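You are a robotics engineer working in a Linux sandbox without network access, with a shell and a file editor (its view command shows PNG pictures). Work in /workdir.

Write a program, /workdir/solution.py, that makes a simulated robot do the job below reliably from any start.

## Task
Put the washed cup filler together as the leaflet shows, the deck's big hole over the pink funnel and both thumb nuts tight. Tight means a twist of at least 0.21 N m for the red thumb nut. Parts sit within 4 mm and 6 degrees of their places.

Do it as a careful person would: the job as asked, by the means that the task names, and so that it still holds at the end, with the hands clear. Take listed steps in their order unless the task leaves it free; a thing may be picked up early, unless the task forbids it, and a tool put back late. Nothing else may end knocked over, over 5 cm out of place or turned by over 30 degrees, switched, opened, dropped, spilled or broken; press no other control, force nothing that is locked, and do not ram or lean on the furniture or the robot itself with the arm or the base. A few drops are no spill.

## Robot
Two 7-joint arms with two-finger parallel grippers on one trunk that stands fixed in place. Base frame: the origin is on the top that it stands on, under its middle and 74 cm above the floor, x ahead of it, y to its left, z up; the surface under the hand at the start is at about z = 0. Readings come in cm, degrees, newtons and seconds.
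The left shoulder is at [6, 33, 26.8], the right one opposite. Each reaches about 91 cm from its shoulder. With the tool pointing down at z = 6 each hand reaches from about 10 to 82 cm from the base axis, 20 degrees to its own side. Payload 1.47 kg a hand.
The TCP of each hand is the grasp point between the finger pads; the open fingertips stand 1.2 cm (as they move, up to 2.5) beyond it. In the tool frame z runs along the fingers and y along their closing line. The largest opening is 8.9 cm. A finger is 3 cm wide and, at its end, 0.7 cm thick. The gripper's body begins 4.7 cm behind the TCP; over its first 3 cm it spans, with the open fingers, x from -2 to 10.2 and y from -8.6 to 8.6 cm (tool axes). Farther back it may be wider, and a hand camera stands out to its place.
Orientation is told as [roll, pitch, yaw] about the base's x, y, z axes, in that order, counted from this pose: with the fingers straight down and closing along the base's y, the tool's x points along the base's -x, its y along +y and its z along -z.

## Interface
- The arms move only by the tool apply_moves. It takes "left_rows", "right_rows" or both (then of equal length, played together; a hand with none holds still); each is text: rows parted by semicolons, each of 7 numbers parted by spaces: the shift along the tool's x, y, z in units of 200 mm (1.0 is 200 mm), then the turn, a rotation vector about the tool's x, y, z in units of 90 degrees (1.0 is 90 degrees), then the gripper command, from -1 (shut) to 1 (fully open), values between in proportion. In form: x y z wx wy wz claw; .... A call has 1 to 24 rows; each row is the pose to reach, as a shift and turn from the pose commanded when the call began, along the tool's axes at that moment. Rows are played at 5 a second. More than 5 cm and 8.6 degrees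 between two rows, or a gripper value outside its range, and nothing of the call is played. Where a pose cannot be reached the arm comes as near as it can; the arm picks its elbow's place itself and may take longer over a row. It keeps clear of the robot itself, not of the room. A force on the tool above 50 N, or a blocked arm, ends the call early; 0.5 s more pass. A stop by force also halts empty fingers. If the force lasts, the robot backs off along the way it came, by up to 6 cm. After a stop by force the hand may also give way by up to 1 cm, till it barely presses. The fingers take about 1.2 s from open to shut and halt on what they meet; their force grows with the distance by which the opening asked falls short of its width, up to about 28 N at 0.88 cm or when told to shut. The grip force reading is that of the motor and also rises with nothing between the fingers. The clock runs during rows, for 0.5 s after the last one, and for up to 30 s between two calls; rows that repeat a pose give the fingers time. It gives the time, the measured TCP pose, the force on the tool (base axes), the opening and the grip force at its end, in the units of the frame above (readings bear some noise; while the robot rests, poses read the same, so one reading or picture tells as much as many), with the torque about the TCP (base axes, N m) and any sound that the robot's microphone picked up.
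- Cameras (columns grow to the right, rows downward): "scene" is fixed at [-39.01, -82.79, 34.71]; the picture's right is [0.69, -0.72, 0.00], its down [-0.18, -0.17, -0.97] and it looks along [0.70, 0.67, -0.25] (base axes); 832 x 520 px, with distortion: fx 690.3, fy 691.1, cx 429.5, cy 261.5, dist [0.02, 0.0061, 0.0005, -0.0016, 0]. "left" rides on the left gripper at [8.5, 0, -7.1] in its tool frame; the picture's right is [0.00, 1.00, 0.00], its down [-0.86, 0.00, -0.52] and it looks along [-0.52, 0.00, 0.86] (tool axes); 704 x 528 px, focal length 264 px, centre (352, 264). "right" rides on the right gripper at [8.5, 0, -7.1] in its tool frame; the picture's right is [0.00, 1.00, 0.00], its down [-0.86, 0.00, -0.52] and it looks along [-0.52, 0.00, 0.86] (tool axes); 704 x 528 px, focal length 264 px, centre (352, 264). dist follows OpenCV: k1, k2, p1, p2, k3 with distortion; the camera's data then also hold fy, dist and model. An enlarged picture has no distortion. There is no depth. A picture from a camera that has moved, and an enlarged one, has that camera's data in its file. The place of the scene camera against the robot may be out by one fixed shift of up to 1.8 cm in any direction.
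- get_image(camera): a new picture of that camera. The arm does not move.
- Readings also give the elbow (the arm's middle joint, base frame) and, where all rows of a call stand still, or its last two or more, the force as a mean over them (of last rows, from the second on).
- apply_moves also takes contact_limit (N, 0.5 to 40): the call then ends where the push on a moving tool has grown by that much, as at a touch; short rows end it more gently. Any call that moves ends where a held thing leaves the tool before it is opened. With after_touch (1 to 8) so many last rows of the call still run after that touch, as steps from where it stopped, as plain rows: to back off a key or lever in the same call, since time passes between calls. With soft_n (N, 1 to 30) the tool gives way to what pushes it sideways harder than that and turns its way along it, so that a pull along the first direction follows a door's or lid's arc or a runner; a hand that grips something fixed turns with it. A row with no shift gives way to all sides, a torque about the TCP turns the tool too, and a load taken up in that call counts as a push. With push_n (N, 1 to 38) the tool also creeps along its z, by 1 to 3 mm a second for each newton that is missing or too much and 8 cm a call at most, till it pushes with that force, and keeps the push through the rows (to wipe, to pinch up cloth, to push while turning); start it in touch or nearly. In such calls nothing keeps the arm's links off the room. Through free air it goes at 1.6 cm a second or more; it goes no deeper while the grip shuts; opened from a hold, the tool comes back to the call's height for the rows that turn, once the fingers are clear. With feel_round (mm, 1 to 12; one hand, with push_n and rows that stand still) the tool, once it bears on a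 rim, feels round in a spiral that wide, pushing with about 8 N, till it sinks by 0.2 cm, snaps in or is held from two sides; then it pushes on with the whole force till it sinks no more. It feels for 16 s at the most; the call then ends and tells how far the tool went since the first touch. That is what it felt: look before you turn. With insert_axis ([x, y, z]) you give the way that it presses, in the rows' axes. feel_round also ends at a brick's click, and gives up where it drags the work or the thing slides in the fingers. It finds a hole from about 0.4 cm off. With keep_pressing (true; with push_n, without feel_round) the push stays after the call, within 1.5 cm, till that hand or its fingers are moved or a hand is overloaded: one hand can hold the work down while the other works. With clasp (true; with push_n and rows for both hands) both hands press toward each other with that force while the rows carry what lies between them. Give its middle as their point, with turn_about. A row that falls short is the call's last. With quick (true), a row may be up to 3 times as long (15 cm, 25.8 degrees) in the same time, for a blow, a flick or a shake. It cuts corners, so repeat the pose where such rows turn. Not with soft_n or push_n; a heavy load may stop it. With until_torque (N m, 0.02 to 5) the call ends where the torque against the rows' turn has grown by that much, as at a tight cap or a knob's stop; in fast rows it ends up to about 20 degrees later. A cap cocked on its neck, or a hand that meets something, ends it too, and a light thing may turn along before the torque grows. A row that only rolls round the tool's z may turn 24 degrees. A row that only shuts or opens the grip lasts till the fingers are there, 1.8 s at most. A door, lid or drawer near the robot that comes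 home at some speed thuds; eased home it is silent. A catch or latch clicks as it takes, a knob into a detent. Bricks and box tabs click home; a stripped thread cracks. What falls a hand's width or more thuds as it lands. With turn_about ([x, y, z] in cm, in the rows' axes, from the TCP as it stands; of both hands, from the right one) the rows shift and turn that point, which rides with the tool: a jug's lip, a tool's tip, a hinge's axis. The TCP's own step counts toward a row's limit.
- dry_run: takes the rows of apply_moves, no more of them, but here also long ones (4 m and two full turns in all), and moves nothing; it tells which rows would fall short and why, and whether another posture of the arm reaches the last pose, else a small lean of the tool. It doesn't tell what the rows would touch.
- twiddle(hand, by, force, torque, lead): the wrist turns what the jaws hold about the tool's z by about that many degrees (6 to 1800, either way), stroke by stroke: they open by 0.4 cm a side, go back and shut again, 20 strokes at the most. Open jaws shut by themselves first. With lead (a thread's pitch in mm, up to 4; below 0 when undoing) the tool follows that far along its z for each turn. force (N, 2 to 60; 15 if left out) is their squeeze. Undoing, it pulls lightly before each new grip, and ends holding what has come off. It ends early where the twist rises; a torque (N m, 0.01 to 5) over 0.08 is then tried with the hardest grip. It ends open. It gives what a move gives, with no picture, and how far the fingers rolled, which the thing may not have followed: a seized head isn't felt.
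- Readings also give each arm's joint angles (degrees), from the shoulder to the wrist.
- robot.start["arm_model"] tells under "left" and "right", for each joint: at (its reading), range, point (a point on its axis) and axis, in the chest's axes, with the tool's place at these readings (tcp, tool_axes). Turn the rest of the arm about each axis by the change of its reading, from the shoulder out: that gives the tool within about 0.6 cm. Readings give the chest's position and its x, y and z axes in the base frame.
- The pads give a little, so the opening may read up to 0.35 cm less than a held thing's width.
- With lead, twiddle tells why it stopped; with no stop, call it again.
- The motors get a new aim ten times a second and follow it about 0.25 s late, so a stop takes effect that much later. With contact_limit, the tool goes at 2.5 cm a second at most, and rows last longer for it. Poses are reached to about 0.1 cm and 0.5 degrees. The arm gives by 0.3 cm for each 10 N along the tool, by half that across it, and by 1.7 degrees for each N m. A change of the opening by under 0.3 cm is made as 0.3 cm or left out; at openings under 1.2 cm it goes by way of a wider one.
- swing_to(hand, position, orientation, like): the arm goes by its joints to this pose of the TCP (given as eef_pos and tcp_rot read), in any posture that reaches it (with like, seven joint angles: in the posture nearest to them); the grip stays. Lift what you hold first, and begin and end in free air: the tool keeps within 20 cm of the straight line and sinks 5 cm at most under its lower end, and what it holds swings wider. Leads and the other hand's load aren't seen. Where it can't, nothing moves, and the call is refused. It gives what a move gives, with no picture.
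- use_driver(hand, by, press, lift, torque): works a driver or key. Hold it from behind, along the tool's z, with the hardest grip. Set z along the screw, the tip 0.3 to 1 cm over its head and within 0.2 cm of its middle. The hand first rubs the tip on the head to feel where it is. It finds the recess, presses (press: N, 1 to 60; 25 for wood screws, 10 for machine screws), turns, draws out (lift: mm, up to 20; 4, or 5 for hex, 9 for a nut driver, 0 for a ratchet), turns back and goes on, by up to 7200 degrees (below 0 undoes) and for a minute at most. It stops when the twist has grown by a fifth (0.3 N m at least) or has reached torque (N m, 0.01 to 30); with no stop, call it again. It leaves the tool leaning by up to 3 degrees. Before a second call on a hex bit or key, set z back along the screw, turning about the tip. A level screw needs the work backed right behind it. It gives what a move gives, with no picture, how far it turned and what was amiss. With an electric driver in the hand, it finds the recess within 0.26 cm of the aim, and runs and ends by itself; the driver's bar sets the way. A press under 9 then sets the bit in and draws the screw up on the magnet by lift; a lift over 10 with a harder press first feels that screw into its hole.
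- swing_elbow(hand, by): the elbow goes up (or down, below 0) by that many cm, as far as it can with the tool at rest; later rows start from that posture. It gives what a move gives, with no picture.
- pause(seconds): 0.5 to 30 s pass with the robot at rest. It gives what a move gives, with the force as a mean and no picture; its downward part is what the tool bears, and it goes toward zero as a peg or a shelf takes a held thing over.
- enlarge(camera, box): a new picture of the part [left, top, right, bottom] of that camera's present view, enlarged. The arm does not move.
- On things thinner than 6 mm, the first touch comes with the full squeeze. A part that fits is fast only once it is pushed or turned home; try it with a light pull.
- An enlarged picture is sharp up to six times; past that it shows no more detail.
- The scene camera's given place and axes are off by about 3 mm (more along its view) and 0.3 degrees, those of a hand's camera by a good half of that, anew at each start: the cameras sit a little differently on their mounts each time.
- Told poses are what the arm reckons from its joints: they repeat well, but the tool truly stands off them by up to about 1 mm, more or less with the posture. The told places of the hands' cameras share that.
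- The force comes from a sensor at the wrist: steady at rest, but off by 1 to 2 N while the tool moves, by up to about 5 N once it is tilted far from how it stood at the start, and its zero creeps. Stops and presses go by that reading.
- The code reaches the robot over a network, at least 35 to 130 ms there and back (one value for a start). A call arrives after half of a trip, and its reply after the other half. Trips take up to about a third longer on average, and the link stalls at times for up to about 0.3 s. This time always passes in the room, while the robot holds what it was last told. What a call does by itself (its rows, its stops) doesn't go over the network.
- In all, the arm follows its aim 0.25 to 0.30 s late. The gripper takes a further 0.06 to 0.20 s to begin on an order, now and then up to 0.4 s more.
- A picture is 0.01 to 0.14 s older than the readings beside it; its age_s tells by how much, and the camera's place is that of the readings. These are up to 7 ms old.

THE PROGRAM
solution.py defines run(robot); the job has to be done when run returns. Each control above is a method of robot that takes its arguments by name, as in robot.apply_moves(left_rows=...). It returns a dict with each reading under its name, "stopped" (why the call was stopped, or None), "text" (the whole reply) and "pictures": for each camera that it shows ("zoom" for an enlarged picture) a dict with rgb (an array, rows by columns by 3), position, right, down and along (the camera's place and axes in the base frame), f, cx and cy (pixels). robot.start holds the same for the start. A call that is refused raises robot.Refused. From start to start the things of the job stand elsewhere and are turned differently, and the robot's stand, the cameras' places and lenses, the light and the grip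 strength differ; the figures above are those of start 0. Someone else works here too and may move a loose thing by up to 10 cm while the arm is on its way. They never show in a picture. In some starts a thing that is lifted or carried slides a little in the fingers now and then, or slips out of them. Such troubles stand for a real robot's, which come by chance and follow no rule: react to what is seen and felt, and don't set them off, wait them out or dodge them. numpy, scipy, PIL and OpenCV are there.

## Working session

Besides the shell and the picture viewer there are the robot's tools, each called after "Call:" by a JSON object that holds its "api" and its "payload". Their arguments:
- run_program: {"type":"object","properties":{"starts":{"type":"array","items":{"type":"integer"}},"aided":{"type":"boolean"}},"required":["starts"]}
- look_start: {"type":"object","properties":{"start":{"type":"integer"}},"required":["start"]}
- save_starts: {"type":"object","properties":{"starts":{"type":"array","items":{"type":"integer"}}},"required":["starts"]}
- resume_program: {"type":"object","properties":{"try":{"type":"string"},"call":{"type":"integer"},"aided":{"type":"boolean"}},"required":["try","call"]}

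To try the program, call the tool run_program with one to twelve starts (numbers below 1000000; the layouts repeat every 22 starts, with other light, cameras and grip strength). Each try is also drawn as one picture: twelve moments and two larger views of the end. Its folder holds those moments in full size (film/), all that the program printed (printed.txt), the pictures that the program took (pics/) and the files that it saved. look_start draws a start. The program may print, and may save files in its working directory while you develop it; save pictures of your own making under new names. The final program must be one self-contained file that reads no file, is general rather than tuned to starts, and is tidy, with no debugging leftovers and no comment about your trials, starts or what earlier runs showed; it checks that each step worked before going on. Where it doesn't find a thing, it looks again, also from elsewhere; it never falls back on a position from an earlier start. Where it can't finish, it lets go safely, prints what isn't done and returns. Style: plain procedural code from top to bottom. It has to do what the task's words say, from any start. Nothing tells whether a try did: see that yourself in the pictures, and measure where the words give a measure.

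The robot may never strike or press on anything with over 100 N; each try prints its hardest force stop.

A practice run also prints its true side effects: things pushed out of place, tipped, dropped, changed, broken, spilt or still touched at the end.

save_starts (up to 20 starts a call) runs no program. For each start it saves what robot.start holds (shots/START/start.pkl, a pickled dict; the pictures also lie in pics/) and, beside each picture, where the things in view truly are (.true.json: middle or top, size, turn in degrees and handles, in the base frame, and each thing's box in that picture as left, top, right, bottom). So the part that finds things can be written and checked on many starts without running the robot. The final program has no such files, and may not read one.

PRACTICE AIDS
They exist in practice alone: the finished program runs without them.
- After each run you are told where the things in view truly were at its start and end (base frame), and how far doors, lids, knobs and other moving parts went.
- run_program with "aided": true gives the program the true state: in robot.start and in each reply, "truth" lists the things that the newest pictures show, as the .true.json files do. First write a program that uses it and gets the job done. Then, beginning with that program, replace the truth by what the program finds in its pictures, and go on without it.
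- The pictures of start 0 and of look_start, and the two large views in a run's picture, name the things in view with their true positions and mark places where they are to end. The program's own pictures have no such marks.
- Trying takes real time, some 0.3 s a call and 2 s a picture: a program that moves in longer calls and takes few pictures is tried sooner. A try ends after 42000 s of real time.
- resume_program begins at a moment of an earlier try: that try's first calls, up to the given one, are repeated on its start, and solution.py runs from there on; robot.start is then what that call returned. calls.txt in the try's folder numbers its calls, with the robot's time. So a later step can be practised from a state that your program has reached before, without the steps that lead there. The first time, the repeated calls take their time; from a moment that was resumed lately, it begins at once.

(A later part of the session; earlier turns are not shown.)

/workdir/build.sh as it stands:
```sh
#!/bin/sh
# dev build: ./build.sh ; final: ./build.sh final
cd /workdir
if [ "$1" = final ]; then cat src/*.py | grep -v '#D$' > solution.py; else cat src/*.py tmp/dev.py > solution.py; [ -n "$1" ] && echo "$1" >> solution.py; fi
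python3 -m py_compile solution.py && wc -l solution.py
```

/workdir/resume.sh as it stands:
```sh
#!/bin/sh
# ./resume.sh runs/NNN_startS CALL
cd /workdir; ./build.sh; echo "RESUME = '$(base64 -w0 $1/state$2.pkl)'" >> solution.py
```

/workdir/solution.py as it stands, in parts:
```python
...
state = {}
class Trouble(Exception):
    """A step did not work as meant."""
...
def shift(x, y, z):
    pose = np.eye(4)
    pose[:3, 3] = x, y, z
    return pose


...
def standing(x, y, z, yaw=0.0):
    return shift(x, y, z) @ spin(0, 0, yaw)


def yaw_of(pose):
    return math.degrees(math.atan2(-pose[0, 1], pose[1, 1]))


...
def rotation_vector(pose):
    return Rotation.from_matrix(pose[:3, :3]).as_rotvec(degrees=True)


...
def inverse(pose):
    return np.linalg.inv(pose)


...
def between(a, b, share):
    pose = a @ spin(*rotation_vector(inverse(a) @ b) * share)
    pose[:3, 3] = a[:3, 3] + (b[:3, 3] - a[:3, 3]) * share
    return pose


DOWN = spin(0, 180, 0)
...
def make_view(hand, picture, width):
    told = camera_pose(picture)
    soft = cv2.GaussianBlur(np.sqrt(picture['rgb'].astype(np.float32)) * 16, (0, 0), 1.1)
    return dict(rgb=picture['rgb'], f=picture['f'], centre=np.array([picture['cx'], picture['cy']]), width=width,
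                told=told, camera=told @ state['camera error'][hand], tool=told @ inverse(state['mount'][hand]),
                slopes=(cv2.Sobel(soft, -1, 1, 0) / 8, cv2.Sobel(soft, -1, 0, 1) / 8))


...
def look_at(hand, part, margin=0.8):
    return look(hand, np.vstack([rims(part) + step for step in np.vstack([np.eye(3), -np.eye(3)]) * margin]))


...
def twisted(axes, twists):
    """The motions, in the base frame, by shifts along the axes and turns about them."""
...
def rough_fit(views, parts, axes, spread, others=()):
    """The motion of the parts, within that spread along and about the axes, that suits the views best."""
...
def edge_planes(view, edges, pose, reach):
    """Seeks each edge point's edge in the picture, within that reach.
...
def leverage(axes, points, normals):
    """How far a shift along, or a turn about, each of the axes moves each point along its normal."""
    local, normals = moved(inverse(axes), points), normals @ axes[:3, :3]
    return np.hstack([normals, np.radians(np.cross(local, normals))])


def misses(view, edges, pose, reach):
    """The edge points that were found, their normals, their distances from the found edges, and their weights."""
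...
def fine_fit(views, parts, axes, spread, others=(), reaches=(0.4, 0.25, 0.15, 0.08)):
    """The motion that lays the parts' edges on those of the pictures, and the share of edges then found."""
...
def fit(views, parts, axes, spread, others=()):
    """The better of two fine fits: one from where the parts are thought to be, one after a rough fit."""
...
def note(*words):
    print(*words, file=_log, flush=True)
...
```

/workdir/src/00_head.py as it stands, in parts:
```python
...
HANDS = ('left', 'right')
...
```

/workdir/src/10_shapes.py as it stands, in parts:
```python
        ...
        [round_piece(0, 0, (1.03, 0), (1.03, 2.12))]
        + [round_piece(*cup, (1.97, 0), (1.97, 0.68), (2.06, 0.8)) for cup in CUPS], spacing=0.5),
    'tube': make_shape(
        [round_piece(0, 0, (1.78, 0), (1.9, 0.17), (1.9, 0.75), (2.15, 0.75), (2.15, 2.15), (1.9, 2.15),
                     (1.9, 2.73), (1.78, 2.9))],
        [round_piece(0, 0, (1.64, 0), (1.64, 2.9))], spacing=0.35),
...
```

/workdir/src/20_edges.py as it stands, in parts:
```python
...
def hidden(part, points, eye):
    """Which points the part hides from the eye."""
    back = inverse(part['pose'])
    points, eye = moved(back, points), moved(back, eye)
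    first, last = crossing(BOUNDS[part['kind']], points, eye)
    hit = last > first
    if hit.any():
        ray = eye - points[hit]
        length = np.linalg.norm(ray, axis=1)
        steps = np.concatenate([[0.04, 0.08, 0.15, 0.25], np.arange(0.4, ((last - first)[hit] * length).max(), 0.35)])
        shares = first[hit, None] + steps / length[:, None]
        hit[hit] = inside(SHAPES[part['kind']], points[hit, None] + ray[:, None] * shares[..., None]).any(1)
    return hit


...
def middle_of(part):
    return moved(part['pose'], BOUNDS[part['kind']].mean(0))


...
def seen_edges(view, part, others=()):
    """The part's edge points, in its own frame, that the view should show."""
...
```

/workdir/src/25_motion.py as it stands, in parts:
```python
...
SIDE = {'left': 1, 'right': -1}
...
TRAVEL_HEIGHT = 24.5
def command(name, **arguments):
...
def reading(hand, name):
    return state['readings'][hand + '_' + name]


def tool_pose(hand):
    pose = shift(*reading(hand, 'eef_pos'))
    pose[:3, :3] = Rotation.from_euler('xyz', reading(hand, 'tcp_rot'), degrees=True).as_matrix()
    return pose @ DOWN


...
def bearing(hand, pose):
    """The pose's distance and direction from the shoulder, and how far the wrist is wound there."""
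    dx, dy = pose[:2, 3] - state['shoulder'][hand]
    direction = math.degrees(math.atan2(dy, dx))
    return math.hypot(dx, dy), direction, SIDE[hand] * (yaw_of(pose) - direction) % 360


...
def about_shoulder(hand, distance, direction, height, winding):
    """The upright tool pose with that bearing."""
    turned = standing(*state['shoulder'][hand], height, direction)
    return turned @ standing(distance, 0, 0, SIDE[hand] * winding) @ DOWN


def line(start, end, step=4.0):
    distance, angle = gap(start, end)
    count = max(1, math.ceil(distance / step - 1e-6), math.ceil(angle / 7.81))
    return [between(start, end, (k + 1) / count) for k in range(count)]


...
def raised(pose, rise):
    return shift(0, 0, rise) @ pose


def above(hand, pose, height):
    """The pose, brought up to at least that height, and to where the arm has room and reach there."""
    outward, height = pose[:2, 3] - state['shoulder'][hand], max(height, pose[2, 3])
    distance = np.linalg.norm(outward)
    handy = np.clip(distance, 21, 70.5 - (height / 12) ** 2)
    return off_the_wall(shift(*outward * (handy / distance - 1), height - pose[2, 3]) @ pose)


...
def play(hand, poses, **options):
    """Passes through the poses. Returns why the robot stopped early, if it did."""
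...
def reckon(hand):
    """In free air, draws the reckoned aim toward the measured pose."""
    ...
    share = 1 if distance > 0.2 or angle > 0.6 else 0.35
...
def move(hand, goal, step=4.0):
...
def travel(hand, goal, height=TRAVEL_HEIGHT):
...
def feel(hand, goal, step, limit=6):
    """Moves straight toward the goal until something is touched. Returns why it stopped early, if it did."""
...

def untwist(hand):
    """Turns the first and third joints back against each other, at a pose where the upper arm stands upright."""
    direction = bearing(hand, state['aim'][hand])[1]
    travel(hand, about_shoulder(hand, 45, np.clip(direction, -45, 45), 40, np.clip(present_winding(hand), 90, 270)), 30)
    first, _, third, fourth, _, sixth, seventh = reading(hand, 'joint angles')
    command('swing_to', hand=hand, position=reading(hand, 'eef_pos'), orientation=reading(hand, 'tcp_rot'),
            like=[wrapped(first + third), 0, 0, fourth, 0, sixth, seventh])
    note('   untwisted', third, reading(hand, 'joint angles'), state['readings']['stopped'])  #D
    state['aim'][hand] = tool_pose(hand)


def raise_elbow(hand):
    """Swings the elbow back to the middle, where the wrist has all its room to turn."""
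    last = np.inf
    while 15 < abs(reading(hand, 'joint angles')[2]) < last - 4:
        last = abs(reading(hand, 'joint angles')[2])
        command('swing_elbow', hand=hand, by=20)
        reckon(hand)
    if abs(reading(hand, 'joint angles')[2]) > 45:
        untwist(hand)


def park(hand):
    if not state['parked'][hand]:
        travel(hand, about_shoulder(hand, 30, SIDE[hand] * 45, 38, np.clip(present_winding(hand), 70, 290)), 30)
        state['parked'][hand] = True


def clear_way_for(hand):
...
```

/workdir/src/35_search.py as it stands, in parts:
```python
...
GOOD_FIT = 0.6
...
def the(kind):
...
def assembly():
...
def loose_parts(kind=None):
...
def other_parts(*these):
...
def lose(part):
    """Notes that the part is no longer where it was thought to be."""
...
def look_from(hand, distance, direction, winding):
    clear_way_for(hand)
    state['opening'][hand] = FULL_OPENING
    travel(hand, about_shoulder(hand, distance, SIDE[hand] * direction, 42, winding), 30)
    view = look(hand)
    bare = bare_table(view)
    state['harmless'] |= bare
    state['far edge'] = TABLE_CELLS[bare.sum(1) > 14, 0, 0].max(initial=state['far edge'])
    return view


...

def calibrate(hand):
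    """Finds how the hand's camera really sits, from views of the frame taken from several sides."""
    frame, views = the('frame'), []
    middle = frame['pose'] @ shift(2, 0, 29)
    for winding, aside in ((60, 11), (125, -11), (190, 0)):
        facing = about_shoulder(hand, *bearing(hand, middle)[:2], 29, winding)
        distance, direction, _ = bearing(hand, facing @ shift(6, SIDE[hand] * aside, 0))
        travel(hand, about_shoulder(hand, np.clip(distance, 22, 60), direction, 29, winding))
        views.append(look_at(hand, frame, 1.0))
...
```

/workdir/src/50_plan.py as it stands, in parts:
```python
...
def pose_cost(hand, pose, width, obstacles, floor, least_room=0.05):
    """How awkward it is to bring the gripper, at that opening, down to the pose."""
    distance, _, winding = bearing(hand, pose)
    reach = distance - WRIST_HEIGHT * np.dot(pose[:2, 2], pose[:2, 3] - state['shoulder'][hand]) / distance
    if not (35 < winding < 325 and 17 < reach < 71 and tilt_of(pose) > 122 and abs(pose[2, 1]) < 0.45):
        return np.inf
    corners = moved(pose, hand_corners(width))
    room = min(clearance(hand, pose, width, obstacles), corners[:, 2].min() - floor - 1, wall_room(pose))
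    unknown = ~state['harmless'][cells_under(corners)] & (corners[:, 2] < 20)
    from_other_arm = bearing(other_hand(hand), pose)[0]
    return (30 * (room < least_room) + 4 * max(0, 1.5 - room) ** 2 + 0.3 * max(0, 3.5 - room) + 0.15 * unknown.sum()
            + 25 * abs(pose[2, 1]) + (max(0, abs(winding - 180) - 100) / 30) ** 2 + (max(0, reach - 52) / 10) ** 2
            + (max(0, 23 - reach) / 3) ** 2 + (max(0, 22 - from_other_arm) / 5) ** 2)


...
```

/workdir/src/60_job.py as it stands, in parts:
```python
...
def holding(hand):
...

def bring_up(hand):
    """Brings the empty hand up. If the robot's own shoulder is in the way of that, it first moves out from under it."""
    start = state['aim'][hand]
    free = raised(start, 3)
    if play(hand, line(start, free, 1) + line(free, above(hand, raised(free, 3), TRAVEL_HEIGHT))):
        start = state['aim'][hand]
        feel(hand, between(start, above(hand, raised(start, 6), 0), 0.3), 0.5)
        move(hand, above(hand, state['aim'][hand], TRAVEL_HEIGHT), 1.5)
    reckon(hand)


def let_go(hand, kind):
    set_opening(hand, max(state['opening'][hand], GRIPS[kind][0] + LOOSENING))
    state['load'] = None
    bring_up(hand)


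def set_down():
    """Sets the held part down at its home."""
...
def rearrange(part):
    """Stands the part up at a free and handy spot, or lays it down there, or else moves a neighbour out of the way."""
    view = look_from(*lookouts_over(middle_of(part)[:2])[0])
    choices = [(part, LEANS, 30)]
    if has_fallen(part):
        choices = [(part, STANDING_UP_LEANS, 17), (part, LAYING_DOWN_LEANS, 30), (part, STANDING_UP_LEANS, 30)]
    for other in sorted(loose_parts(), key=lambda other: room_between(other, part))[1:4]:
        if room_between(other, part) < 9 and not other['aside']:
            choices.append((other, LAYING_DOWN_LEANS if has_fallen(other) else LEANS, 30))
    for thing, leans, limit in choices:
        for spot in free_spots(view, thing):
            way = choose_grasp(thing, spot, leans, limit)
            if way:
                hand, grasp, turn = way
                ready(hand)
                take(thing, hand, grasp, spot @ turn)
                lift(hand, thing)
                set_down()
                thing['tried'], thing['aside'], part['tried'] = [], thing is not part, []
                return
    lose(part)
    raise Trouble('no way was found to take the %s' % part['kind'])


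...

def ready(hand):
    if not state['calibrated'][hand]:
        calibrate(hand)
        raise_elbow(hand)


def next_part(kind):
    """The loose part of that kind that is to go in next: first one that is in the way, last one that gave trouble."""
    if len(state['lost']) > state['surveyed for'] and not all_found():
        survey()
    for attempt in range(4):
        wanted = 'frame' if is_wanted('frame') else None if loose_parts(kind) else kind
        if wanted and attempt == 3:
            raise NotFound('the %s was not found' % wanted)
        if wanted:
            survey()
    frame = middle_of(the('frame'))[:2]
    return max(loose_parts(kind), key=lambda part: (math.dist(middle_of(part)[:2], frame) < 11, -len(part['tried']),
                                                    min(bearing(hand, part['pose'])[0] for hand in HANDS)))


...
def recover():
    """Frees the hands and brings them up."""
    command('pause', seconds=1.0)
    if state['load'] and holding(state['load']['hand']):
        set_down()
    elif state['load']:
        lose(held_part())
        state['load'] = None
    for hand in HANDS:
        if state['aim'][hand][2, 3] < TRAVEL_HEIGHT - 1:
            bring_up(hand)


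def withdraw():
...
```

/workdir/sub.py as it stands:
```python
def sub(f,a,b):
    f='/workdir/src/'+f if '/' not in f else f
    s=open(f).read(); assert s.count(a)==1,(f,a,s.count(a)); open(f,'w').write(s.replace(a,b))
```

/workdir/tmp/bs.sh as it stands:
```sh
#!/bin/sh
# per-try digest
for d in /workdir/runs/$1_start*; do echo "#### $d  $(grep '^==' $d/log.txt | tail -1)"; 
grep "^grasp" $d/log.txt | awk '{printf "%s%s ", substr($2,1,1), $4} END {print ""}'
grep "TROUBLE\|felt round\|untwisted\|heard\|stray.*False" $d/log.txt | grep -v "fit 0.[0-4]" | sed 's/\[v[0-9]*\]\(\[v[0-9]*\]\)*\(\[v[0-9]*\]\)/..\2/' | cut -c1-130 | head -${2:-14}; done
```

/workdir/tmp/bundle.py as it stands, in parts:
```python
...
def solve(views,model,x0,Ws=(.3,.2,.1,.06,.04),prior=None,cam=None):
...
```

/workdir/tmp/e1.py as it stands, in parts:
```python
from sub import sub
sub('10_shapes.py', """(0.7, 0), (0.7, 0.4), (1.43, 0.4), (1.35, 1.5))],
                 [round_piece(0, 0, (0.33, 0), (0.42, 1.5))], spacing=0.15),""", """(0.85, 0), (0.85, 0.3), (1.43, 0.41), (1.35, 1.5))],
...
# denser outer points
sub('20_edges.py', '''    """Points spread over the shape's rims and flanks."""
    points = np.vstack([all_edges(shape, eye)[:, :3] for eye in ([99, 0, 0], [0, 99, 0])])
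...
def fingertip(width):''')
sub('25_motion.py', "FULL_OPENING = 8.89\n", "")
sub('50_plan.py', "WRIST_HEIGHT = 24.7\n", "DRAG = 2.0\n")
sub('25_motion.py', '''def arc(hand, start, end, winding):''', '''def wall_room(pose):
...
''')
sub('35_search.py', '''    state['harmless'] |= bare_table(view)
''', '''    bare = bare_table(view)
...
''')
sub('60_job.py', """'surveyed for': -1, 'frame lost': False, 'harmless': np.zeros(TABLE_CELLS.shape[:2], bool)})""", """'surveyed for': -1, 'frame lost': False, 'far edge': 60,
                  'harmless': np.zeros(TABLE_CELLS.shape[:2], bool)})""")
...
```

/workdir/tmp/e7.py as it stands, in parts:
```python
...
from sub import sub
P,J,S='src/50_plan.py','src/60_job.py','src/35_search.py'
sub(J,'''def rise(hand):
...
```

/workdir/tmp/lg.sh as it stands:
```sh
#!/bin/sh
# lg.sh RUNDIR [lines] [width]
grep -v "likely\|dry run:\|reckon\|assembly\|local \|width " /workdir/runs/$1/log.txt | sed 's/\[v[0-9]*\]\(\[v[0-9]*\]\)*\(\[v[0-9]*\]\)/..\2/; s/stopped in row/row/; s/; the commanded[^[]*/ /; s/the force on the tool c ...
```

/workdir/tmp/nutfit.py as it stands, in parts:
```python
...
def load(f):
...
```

```bash
cd /workdir && cat > tmp/e2.py <<'EOF'
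from sub import sub
s=open('src/35_search.py').read(); i=s.index('def calibrate(hand):')
open('src/35_search.py','w').write(s[:i]+'''def camera_fit(views, first):
    """How well the views of the frame can be made to agree, with the camera's error and the frame's pose for that."""
    frame = dict(the('frame'), pose=first)
    sights = [(dict(view), seen_edges(view, frame, other_parts(the('frame')))) for view in views]
    stiffness, unknown = 1 / np.square([0.3, 0.3, 0.3, 0.4, 0.4, 0.4, 2, 2, 1e-4, 1e-4, 1e-4, 4]), np.zeros(12)
    for reach in np.repeat((0.7, 0.45, 0.3, 0.15, 0.08), 3):
        error, pose = twisted(np.eye(4), unknown[:6])[0], first @ twisted(np.eye(4), unknown[6:])[0]
        normal, right = np.diag(stiffness), stiffness * unknown
        for view, edges in sights:
            view['camera'] = view['told'] @ error
            points, normals, distances, weights = misses(view, edges, pose, reach)
            lever = np.hstack([-leverage(view['camera'], points, normals), leverage(pose, points, normals)])
            normal, right = normal + lever.T @ (lever * weights[:, None]), right + lever.T @ (weights * distances)
        unknown = unknown - np.linalg.solve(normal, right)
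    return min(edge_planes(view, edges, pose, 0.06)[0].mean() for view, edges in sights if len(edges)), error, pose


def calibrate(hand):
    """Finds how the hand's camera really sits, from views of the frame taken from several sides."""
    frame, views = the('frame'), []
    middle = frame['pose'] @ shift(2, 0, 29)
    for winding, aside in ((60, 11), (125, -11), (190, 0)):
        facing = about_shoulder(hand, *bearing(hand, middle)[:2], 29, winding)
        distance, direction, _ = bearing(hand, facing @ shift(6, SIDE[hand] * aside, 0))
        travel(hand, about_shoulder(hand, np.clip(distance, 22, 60), direction, 29, winding))
        views.append(look_at(hand, frame, 1.0))
    guesses = [np.eye(4)] + [rough_fit(some, assembly(), frame['pose'], [0.8, 0.8, 0, 0, 0, 2], loose_parts())
                             for some in (views, views[1:2], views[2:])]
    score, error, pose = max((camera_fit(views, guess @ frame['pose']) for guess in guesses), key=lambda fit: fit[0])
    note('calibrated', hand, np.round(error[:3, 3], 2), np.round(rotation_vector(error), 2), np.round(pose[:2, 3], 2), round(yaw_of(pose), 2), 'score %.2f' % score)  #D
    if score < GOOD_FIT - 0.1:
        lose(frame)
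        raise Trouble('the frame is not where it was seen')
    motion = pose @ inverse(frame['pose'])
    for part in assembly():
        part['pose'] = motion @ part['pose']
    state['camera error'][hand], state['calibrated'][hand] = error, True


''')
sub('35_search.py', """    score, error, pose = max((camera_fit(views, guess @ frame['pose']) for guess in guesses), key=lambda fit: fit[0])
""", """    results = [camera_fit(views, guess @ frame['pose']) for guess in guesses]
    score, error, pose = max(results, key=lambda result: result[0])
""")
sub('20_edges.py', """        steps = np.concatenate([[0.04, 0.08, 0.15, 0.25], np.arange(0.4, ((last - first)[hit] * length).max(), 0.35)])
""", """        farther = np.arange(0.4, ((last - first)[hit] * length).max(), THIN_WALLS.get(part['kind'], 0.35))
        steps = np.concatenate([[0.04, 0.08, 0.15, 0.25], farther])
""")
sub('10_shapes.py', """spacing=0.5),
}
""", """spacing=0.5),
}
THIN_WALLS = {'funnel': 0.11, 'tube': 0.22, 'hopper': 0.15}
""")
sub('25_motion.py', '''def line(start, end, step=4.0):''', '''def upright(pose):
    return standing(*pose[:3, 3], yaw_of(pose)) @ DOWN


def line(start, end, step=4.0):''')
sub('25_motion.py', '''def raise_elbow(hand):
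    """Swings the elbow back to the middle, where the wrist has all its room to turn."""
''', '''def unflip(hand):
    """Brings the wrist back if it has flipped over, as it may when the hand comes in line with the forearm."""
    if abs(reading(hand, 'joint angles')[4]) > 90:
        bring_up(hand)
        move(hand, upright(above(hand, state['aim'][hand], 32)))
    if abs(reading(hand, 'joint angles')[4]) > 90:
        _, direction, winding = bearing(hand, state['aim'][hand])
        winding = float(np.clip(winding, 40, 320))
        goal = about_shoulder(hand, 38, direction, 38, winding)
        command('swing_to', hand=hand, position=goal[:3, 3].tolist(), orientation=[0, 0, yaw_of(goal)],
                like=[-SIDE[hand] * direction, 0, 0, 110, 0, 85, winding - 180])
        note('   UNFLIPPED', reading(hand, 'joint angles'), state['readings']['stopped'])  #D
        state['aim'][hand] = tool_pose(hand)


def raise_elbow(hand):
    """Swings the elbow back to the middle, where the wrist has all its room to turn."""
    unflip(hand)
''')
s=open('src/60_job.py').read(); i=s.index('def bring_up(hand):'); j=s.index('def let_go(')
open('src/60_job.py','w').write(s[:i]+s[j:])
sub('25_motion.py', '''def untwist(hand):''', '''def bring_up(hand):
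    """Brings the hand up. If the arm can't do that directly, the hand first moves out and then comes upright."""
    start = state['aim'][hand]
    free = raised(start, 3)
    if play(hand, line(start, free, 1) + line(free, above(hand, raised(free, 3), TRAVEL_HEIGHT))):
        start = state['aim'][hand]
        feel(hand, between(start, above(hand, raised(start, 6), 0), 0.3), 0.5)
        move(hand, upright(above(hand, state['aim'][hand], TRAVEL_HEIGHT)), 1.5)
    reckon(hand)


def untwist(hand):''')
sub('60_job.py', """    if state['load'] and holding(state['load']['hand']):
        set_down()""", """    if state['load'] and holding(state['load']['hand']):
        unflip(state['load']['hand'])
        set_down()""")
sub('25_motion.py', """    if not state['parked'][hand]:
""", """    if not state['parked'][hand]:
        unflip(hand)
""")
sub('50_plan.py', """(max(0, 22 - from_other_arm) / 5) ** 2)""", """(max(0, 22 - from_other_arm) / 5) ** 2
            + max(0, distance - reach - 8) / 3)""")
EOF
PYTHONPATH=. python3 tmp/e2.py && ./build.sh final && python3 tmp/lint.py | head -3; awk 'length>120{print FNR": "length": "$0}' solution.py; ./build.sh; ls runs/032_start33/pics | grep png | awk -F_ '$1>221 && $1<262' | tr '\n' ' '; cat runs/032_start33/pics/228_zoom.json | head -c 600
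cat > tmp/t2.py <<'EOF'
from nutfit import *
import json,glob,time
d='../runs/032_start33/'
state.update(pickle.load(open(d+'state221.pkl','rb')))
def pic(n):
    j=json.load(open(d+'pics/%03d_zoom.json'%n)); j['rgb']=cv2.imread(d+'pics/%03d_zoom.png'%n)[...,::-1].copy(); return j
views=[make_view('right',pic(n),8.89) for n in (228,230,232)]
frame=the('frame'); t=time.time()
guesses = [np.eye(4)] + [rough_fit(some, assembly(), frame['pose'], [0.8, 0.8, 0, 0, 0, 2], loose_parts()) for some in (views, views[1:2], views[2:])]
for g in guesses:
    s,e,p=camera_fit(views,g@frame['pose']); print(np.round((g@frame['pose'])[:2,3],2),round(s,2),np.round(e[:3,3],2),np.round(rotation_vector(e),2),np.round(p[:2,3],2))
print(time.time()-t)
for f in ('032_start31/v052','032_start31/v055','032_start31/v041','032_start50/v023','032_start50/v024','032_start50/v025'):
    v=load('../runs/'+f+'.pkl'); p=dict(kind='funnel',pose=v['pose']); print(f,round(fine_fit([v],[p],shift(*middle_of(p)),[.2,.2,.2,3,3,3],v['others'])[1],2))
EOF
cd tmp; python3 t2.py
```

```text
1745 solution.py
unused global run
triple blank [] "e hands away, %s.' % trouble)\n"
def spacing []
1870 solution.py
224_zoom.png 225_zoom.png 226_zoom.png 228_zoom.png 229_zoom.png 232_zoom.png 235_zoom.png 243_zoom.png 244_zoom.png 247_zoom.png 254_zoom.png 261_zoom.png {"position": [50.87, 5.79, 49.0], "right": [-0.3292, -0.9442, 0.0029], "down": [-0.8068, 0.2829, 0.5187], "along": [-0.4905, 0.1684, -0.855], "f": 1078.4, "cx": 323.3, "cy": 573.0, "age_s": 0.052}Traceback (most recent call last):
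  File "/workdir/tmp/t2.py", line 7, in <module>
    views=[make_view('right',pic(n),8.89) for n in (228,230,232)]
                             ~~~^^^
  File "/workdir/tmp/t2.py", line 6, in pic
    j=json.load(open(d+'pics/%03d_zoom.json'%n)); j['rgb']=cv2.imread(d+'pics/%03d_zoom.png'%n)[...,::-1].copy(); return j
                ~~~~^^^^^^^^^^^^^^^^^^^^^^^^^^^
FileNotFoundError: [Errno 2] No such file or directory: '../runs/032_start33/pics/230_zoom.json'
```

```bash
cd /workdir && sed -i '3,12d' tmp/t2.py && (cd tmp; python3 t2.py); PYTHONPATH=. python3 - <<'EOF'
from sub import sub
sub('35_search.py', "'score %.2f' % score)  #D\n    if score < GOOD_FIT - 0.1:\n        lose(frame)", "np.round([r[0] for r in results], 2), 'score %.2f' % score)  #D\n    if score < GOOD_FIT - 0.1:\n        lose(frame)")
EOF
./resume.sh runs/032_start33 221 && echo "STOP_AT=7" >> solution.py
```

```text
032_start31/v052 0.82
032_start31/v055 0.78
032_start31/v041 0.96
032_start50/v023 0.68
032_start50/v024 0.66
032_start50/v025 0.68
1870 solution.py
```

Call:
{"api": "resume_program", "payload": {"try": "032_start33", "call": 221}}

```text
start 33: the program ran to its end; ended at 340 s after 33 calls; force stops 0; side effects: none; picture: runs/036_start33/film.png
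truly, at the start (base frame, cm): filler frame middle [30.8, -12.9, 9.9], turned -90.0 degrees; filler funnel middle [46.6, 22.9, 2.6], turned -91.0 degrees; filler leg middle [15.4, 25.8, 7.2], turned -89.0 degrees; filler leg middle [19.8, 25.9, 7.2], turned -89.0 degrees; filler leg middle [24.2, 26.0, 7.2], turned -89.0 degrees; filler deck middle [24.3, 8.5, 1.3], turned -50.0 degrees; cup wheel middle [43.0, 9.0, 1.1], turned -78.0 degrees; portion tube middle [15.6, -19.6, 1.4], turned -98.0 degrees; portion tube middle [18.2, -31.5, 1.4], turned -86.0 degrees; portion tube middle [13.2, -44.1, 1.4], turned -119.0 degrees; portion tube middle [25.6, -28.3, 1.4], turned -99.0 degrees; portion tube middle [27.3, -34.6, 1.4], turned -88.0 degrees; portion tube middle [23.7, -41.9, 1.4], turned -88.0 degrees; cover wheel middle [41.0, -32.6, 1.0], turned -65.0 degrees; hopper bridge middle [30.5, -51.1, 0.5], turned -100.0 degrees; filler hopper middle [47.1, -49.8, 4.9], turned -81.0 degrees
truly, at the end (base frame, cm): filler frame middle [30.8, -12.9, 9.9], turned -90.0 degrees; filler funnel middle [24.1, -13.0, 9.6], turned -151.0 degrees; filler leg middle [35.4, -12.9, 7.0], turned -171.0 degrees; filler deck middle [29.2, -12.9, 13.8], turned -89.0 degrees; cup wheel middle [29.2, -13.0, 14.2], turned -90.0 degrees; portion tube middle [15.6, -19.6, 1.4], turned -98.0 degrees; portion tube middle [18.2, -31.5, 1.4], turned -86.0 degrees; portion tube middle [13.2, -44.1, 1.4], turned -119.0 degrees; portion tube middle [25.6, -28.3, 1.4], turned -99.0 degrees; portion tube middle [34.3, -13.0, 14.6], turned -47.0 degrees; portion tube middle [23.7, -41.9, 1.4], turned -88.0 degrees; cover wheel middle [41.0, -32.6, 1.0], turned -65.0 degrees; hopper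 bridge middle [30.5, -51.1, 0.5], turned -100.0 degrees; filler hopper middle [47.1, -49.8, 4.9], turned -81.0 degrees; red thumb nut middle [31.5, 24.6, 0.8], turned 99.0 degrees; red thumb nut middle [38.1, 28.5, 0.8], turned 120.0 degrees
```

```bash
cd /workdir && sh tmp/lg.sh 036_start33 12 170 | grep -v "   way"; echo; sh tmp/lg.sh 032_start24 2000 150 | grep "^==\|TROUBLE\|INJECTED\|^grasp\|DRAG\|narrow\|set down\|stray.*fit 0.[6-9].*False" | sed 's/^\.*\[v[0-9]*\] *//' | cut -c1-100 | head -90
```

```text
== 6 tube time 291 calls 221
grasp right cost 5.7 lean 0 pick [ 22.  -4. 216.] 180 put [ 35.  35. 215.] 180 yaw 180 j3 -6.3
calibrated right [0.02 0.57 0.19] [-0.19  0.01 -0.1 ] [ 29.23 -12.96] 0.51 [0.58 0.34 0.54 0.34] score 0.58
..[v1]   recheck tube [ 24.7 -41.8] fit 0.98
..[v3]   recheck tube [ 16.6 -19.6] fit 0.99
[v4]   before grasp [ 27.36 -34.72  -0.  ] moved [0.18 0.  ] fit 0.93
[v5]   in hand [-0.   -0.01 -0.01] [-0.1  0.  -0. ] fit 0.95 4.29
[v7]   in hand [-0.    0.06 -0.07] [ 0.1  0.  -0. ] fit 0.91 4.29
[v8]   pressed, left -0.22 [0.1, 0.1, 0.1] [-0.03, 0.02, 0.0]
[v9]   check [-0.13  0.03 -0.06] [ 0.1  0.2 -0. ] fit 0.99

== 0 funnel time 0 calls 0
grasp left cost 1.7 lean -10 pick [ 42. -12.  82.] 170 put [ 49. -70.  80.] 170 yaw 10 j3 36.4
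INJECTED (0.55, 0) [34.49, -4.17, 22.85]
TROUBLE injected drop
== 0 funnel time 75 calls 56
stray funnel [44.73  9.57  2.38] tilt 77.1 fit 0.65 False
stray funnel [45.22  9.77  2.51] tilt 78.5 fit 0.67 False
grasp left cost 4.6 lean 54 pick [ 49. -26. 223.] 156 put [ 40.  -5. 221.] 126 yaw 200 j3 34.3
   set down [47.05 30.03  0.04] 0.0 [1.3, 0.6, 0.5]
grasp left cost 1.6 lean 0 pick [ 41.  -4. 250.] 180 put [ 49. -70. 250.] 180 yaw 180 j3 16.5
== 1 leg time 193 calls 135
grasp right cost 6.7 lean 10 pick [ 58.  74. 254.] 170 put [ 34.  36. 256.] 170 yaw 140 j3 -9.5
INJECTED (0.15, 0) [31.93, 6.43, 27.43]
TROUBLE injected drop
== 1 leg time 242 calls 172
stray leg [22.53 22.84  1.25] tilt 0.2 fit 0.90 False
grasp right cost 7.2 lean 10 pick [ 58.  74. 256.] 170 put [ 34.  36. 256.] 170 yaw 140 j3 -8.5
== 2 leg time 309 calls 222
grasp right cost 5.0 lean -18 pick [ 58.  77. 277.] 162 put [ 32.  54. 164.] 162 yaw 250 j3 18.2
INJECTED (0.47, 0) [25.36, -2.12, 27.4]
TROUBLE injected drop
== 2 leg time 338 calls 251
stray leg [22.4  10.72  1.44] tilt 90.1 fit 0.84 False
grasp left cost 15.4 lean -45 pick [ 32. -65. 308.] 134 put [ 41.  -0. 253.] 135 yaw 10 j3 5.8
   narrow
   set down [46.95 31.02 -0.04] 0.0 [-0.4, -1.6, -0.3]
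grasp left cost 1.4 lean 0 pick [ 41.  -3. 155.] 180 put [ 45. -65. 156.] 180 yaw 90 j3 7.0
== 3 leg time 429 calls 313
grasp left cost 5.0 lean -18 pick [ 12. -49. 179.] 162 put [ 55. -70. 180.] 162 yaw 110 j3 32.9
INJECTED (0.37, 0) [24.83, 3.79, 34.05]
TROUBLE injected drop
== 3 leg time 451 calls 328
stray leg [18.45 18.87  0.12] tilt 0.3 fit 0.91 False
grasp right cost 2.0 lean 0 pick [ 53.  76. 278.] 180 put [ 24.  38. 288.] 180 yaw 110 j3 -3.6
== 4 deck time 500 calls 362
grasp right cost 3.0 lean 0 pick [ 45.  66. 267.] 180 put [ 30.  43. 283.] 180 yaw 120 j3 1.3
INJECTED (0.5, 0) [28.18, -5.99, 25.39]
TROUBLE injected drop
== 4 deck time 521 calls 377
stray deck [25.42  5.76  0.05] tilt 0.3 fit 0.90 False
grasp right cost 3.0 lean 0 pick [ 43.  63. 188.] 180 put [ 30.  43. 203.] 180 yaw 200 j3 -8.9
== 5 cup wheel time 567 calls 412
grasp right cost 2.3 lean 0 pick [ 56.  49. 157.] 180 put [ 30.  43. 163.] 180 yaw 240 j3 -9.4
== 6 tube time 602 calls 435
grasp right cost 5.6 lean 0 pick [ 22. -24. 216.] 180 put [ 34.  37. 217.] 180 yaw 180 j3 -9.3
INJECTED (0.27, 0) [33.63, -29.99, 14.65]
TROUBLE injected drop
== 6 tube time 627 calls 451
stray tube [ 31.72 -36.14   0.01] tilt 0.7 fit 0.97 False
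grasp right cost 6.8 lean 10 pick [ 26.  -7. 163.] 170 put [ 33.  37. 177.] 170 yaw 220 j3 -13.4
== 7 tube time 666 calls 487
grasp right cost 5.9 lean 0 pick [ 21.  -6. 204.] 180 put [ 35.  45. 136.] 180 yaw 270 j3 -0.2
== 8 tube time 698 calls 511
grasp left cost 7.4 lean 10 pick [ 47. -82. 212.] 170 put [ 45. -65. 215.] 170 yaw 150 j3 -7.7
INJECTED (0.63, 0) [24.87, -8.18, 25.71]
TROUBLE injected drop
== 8 tube time 733 calls 530
grasp right cost 7.7 lean 26 pick [18. 14. 64.] 154 put [31. 51. 81.] 154 yaw 330 j3 -11.8
== 9 tube time 904 calls 649
grasp right cost 6.7 lean -18 pick [ 16. -34. 166.] 162 put [ 27.  50. 201.] 162 yaw 210 j3 -0.3
INJECTED (0.85, 0) [23.21, -12.49, 25.75]
TROUBLE injected drop
== 9 tube time 933 calls 669
stray tube [ 25.71 -23.28  -0.01] tilt 3.7 fit 0.90 False
grasp right cost 11.3 lean -26 pick [ 22.  24. 281.] 150 put [ 27.  50. 201.] 154 yaw 210 j3 -9.1
== 10 tube time 1103 calls 800
grasp right cost 10.3 lean -18 pick [ 12.  40. 220.] 162 put [ 25.  40. 131.] 162 yaw 270 j3 10.6
TROUBLE the hand did not get down to the tube
== 10 tube time 1118 calls 811
grasp right cost 13.0 lean -18 pick [ 12.  43. 133.] 162 put [ 25.  40. 131.] 162 yaw 270 j3 12.0
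INJECTED (0.8, 0) [25.13, -16.73, 25.81]
TROUBLE injected drop
== 10 tube time 1146 calls 827
stray tube [ 20.25 -30.41  -0.13] tilt 0.5 fit 0.92 False
grasp right cost 7.4 lean -18 pick [ 15.   9. 203.] 162 put [ 25.  40. 131.] 162 yaw 270 j3 -5.7
== 11 tube time 1312 calls 962
TROUBLE the tube was not found
```

```bash
cd /workdir && cat > tmp/e3.py <<'EOF'
from sub import sub
sub('60_job.py', """def ready(hand):
    if not state['calibrated'][hand]:
        calibrate(hand)
        raise_elbow(hand)


""", "")
sub('60_job.py', "                ready(hand)\n", "")
sub('60_job.py', "    ready(hand)\n", "")
sub('60_job.py', """    frame = middle_of(the('frame'))[:2]
""", """    for hand in HANDS:
        if not state['calibrated'][hand]:
            calibrate(hand)
    frame = middle_of(the('frame'))[:2]
""")
sub('35_search.py', """    frame, views = the('frame'), []
""", """    clear_way_for(hand)
    frame, views = the('frame'), []
""")
EOF
PYTHONPATH=. python3 tmp/e3.py && ./build.sh && sed -i 's/felt round\\|untwisted/felt round\\|LEANT\\|UNFLIP\\|DRAG/' tmp/bs.sh && cat tmp/bs.sh | grep -c LEANT
```

```text
1866 solution.py
1
```

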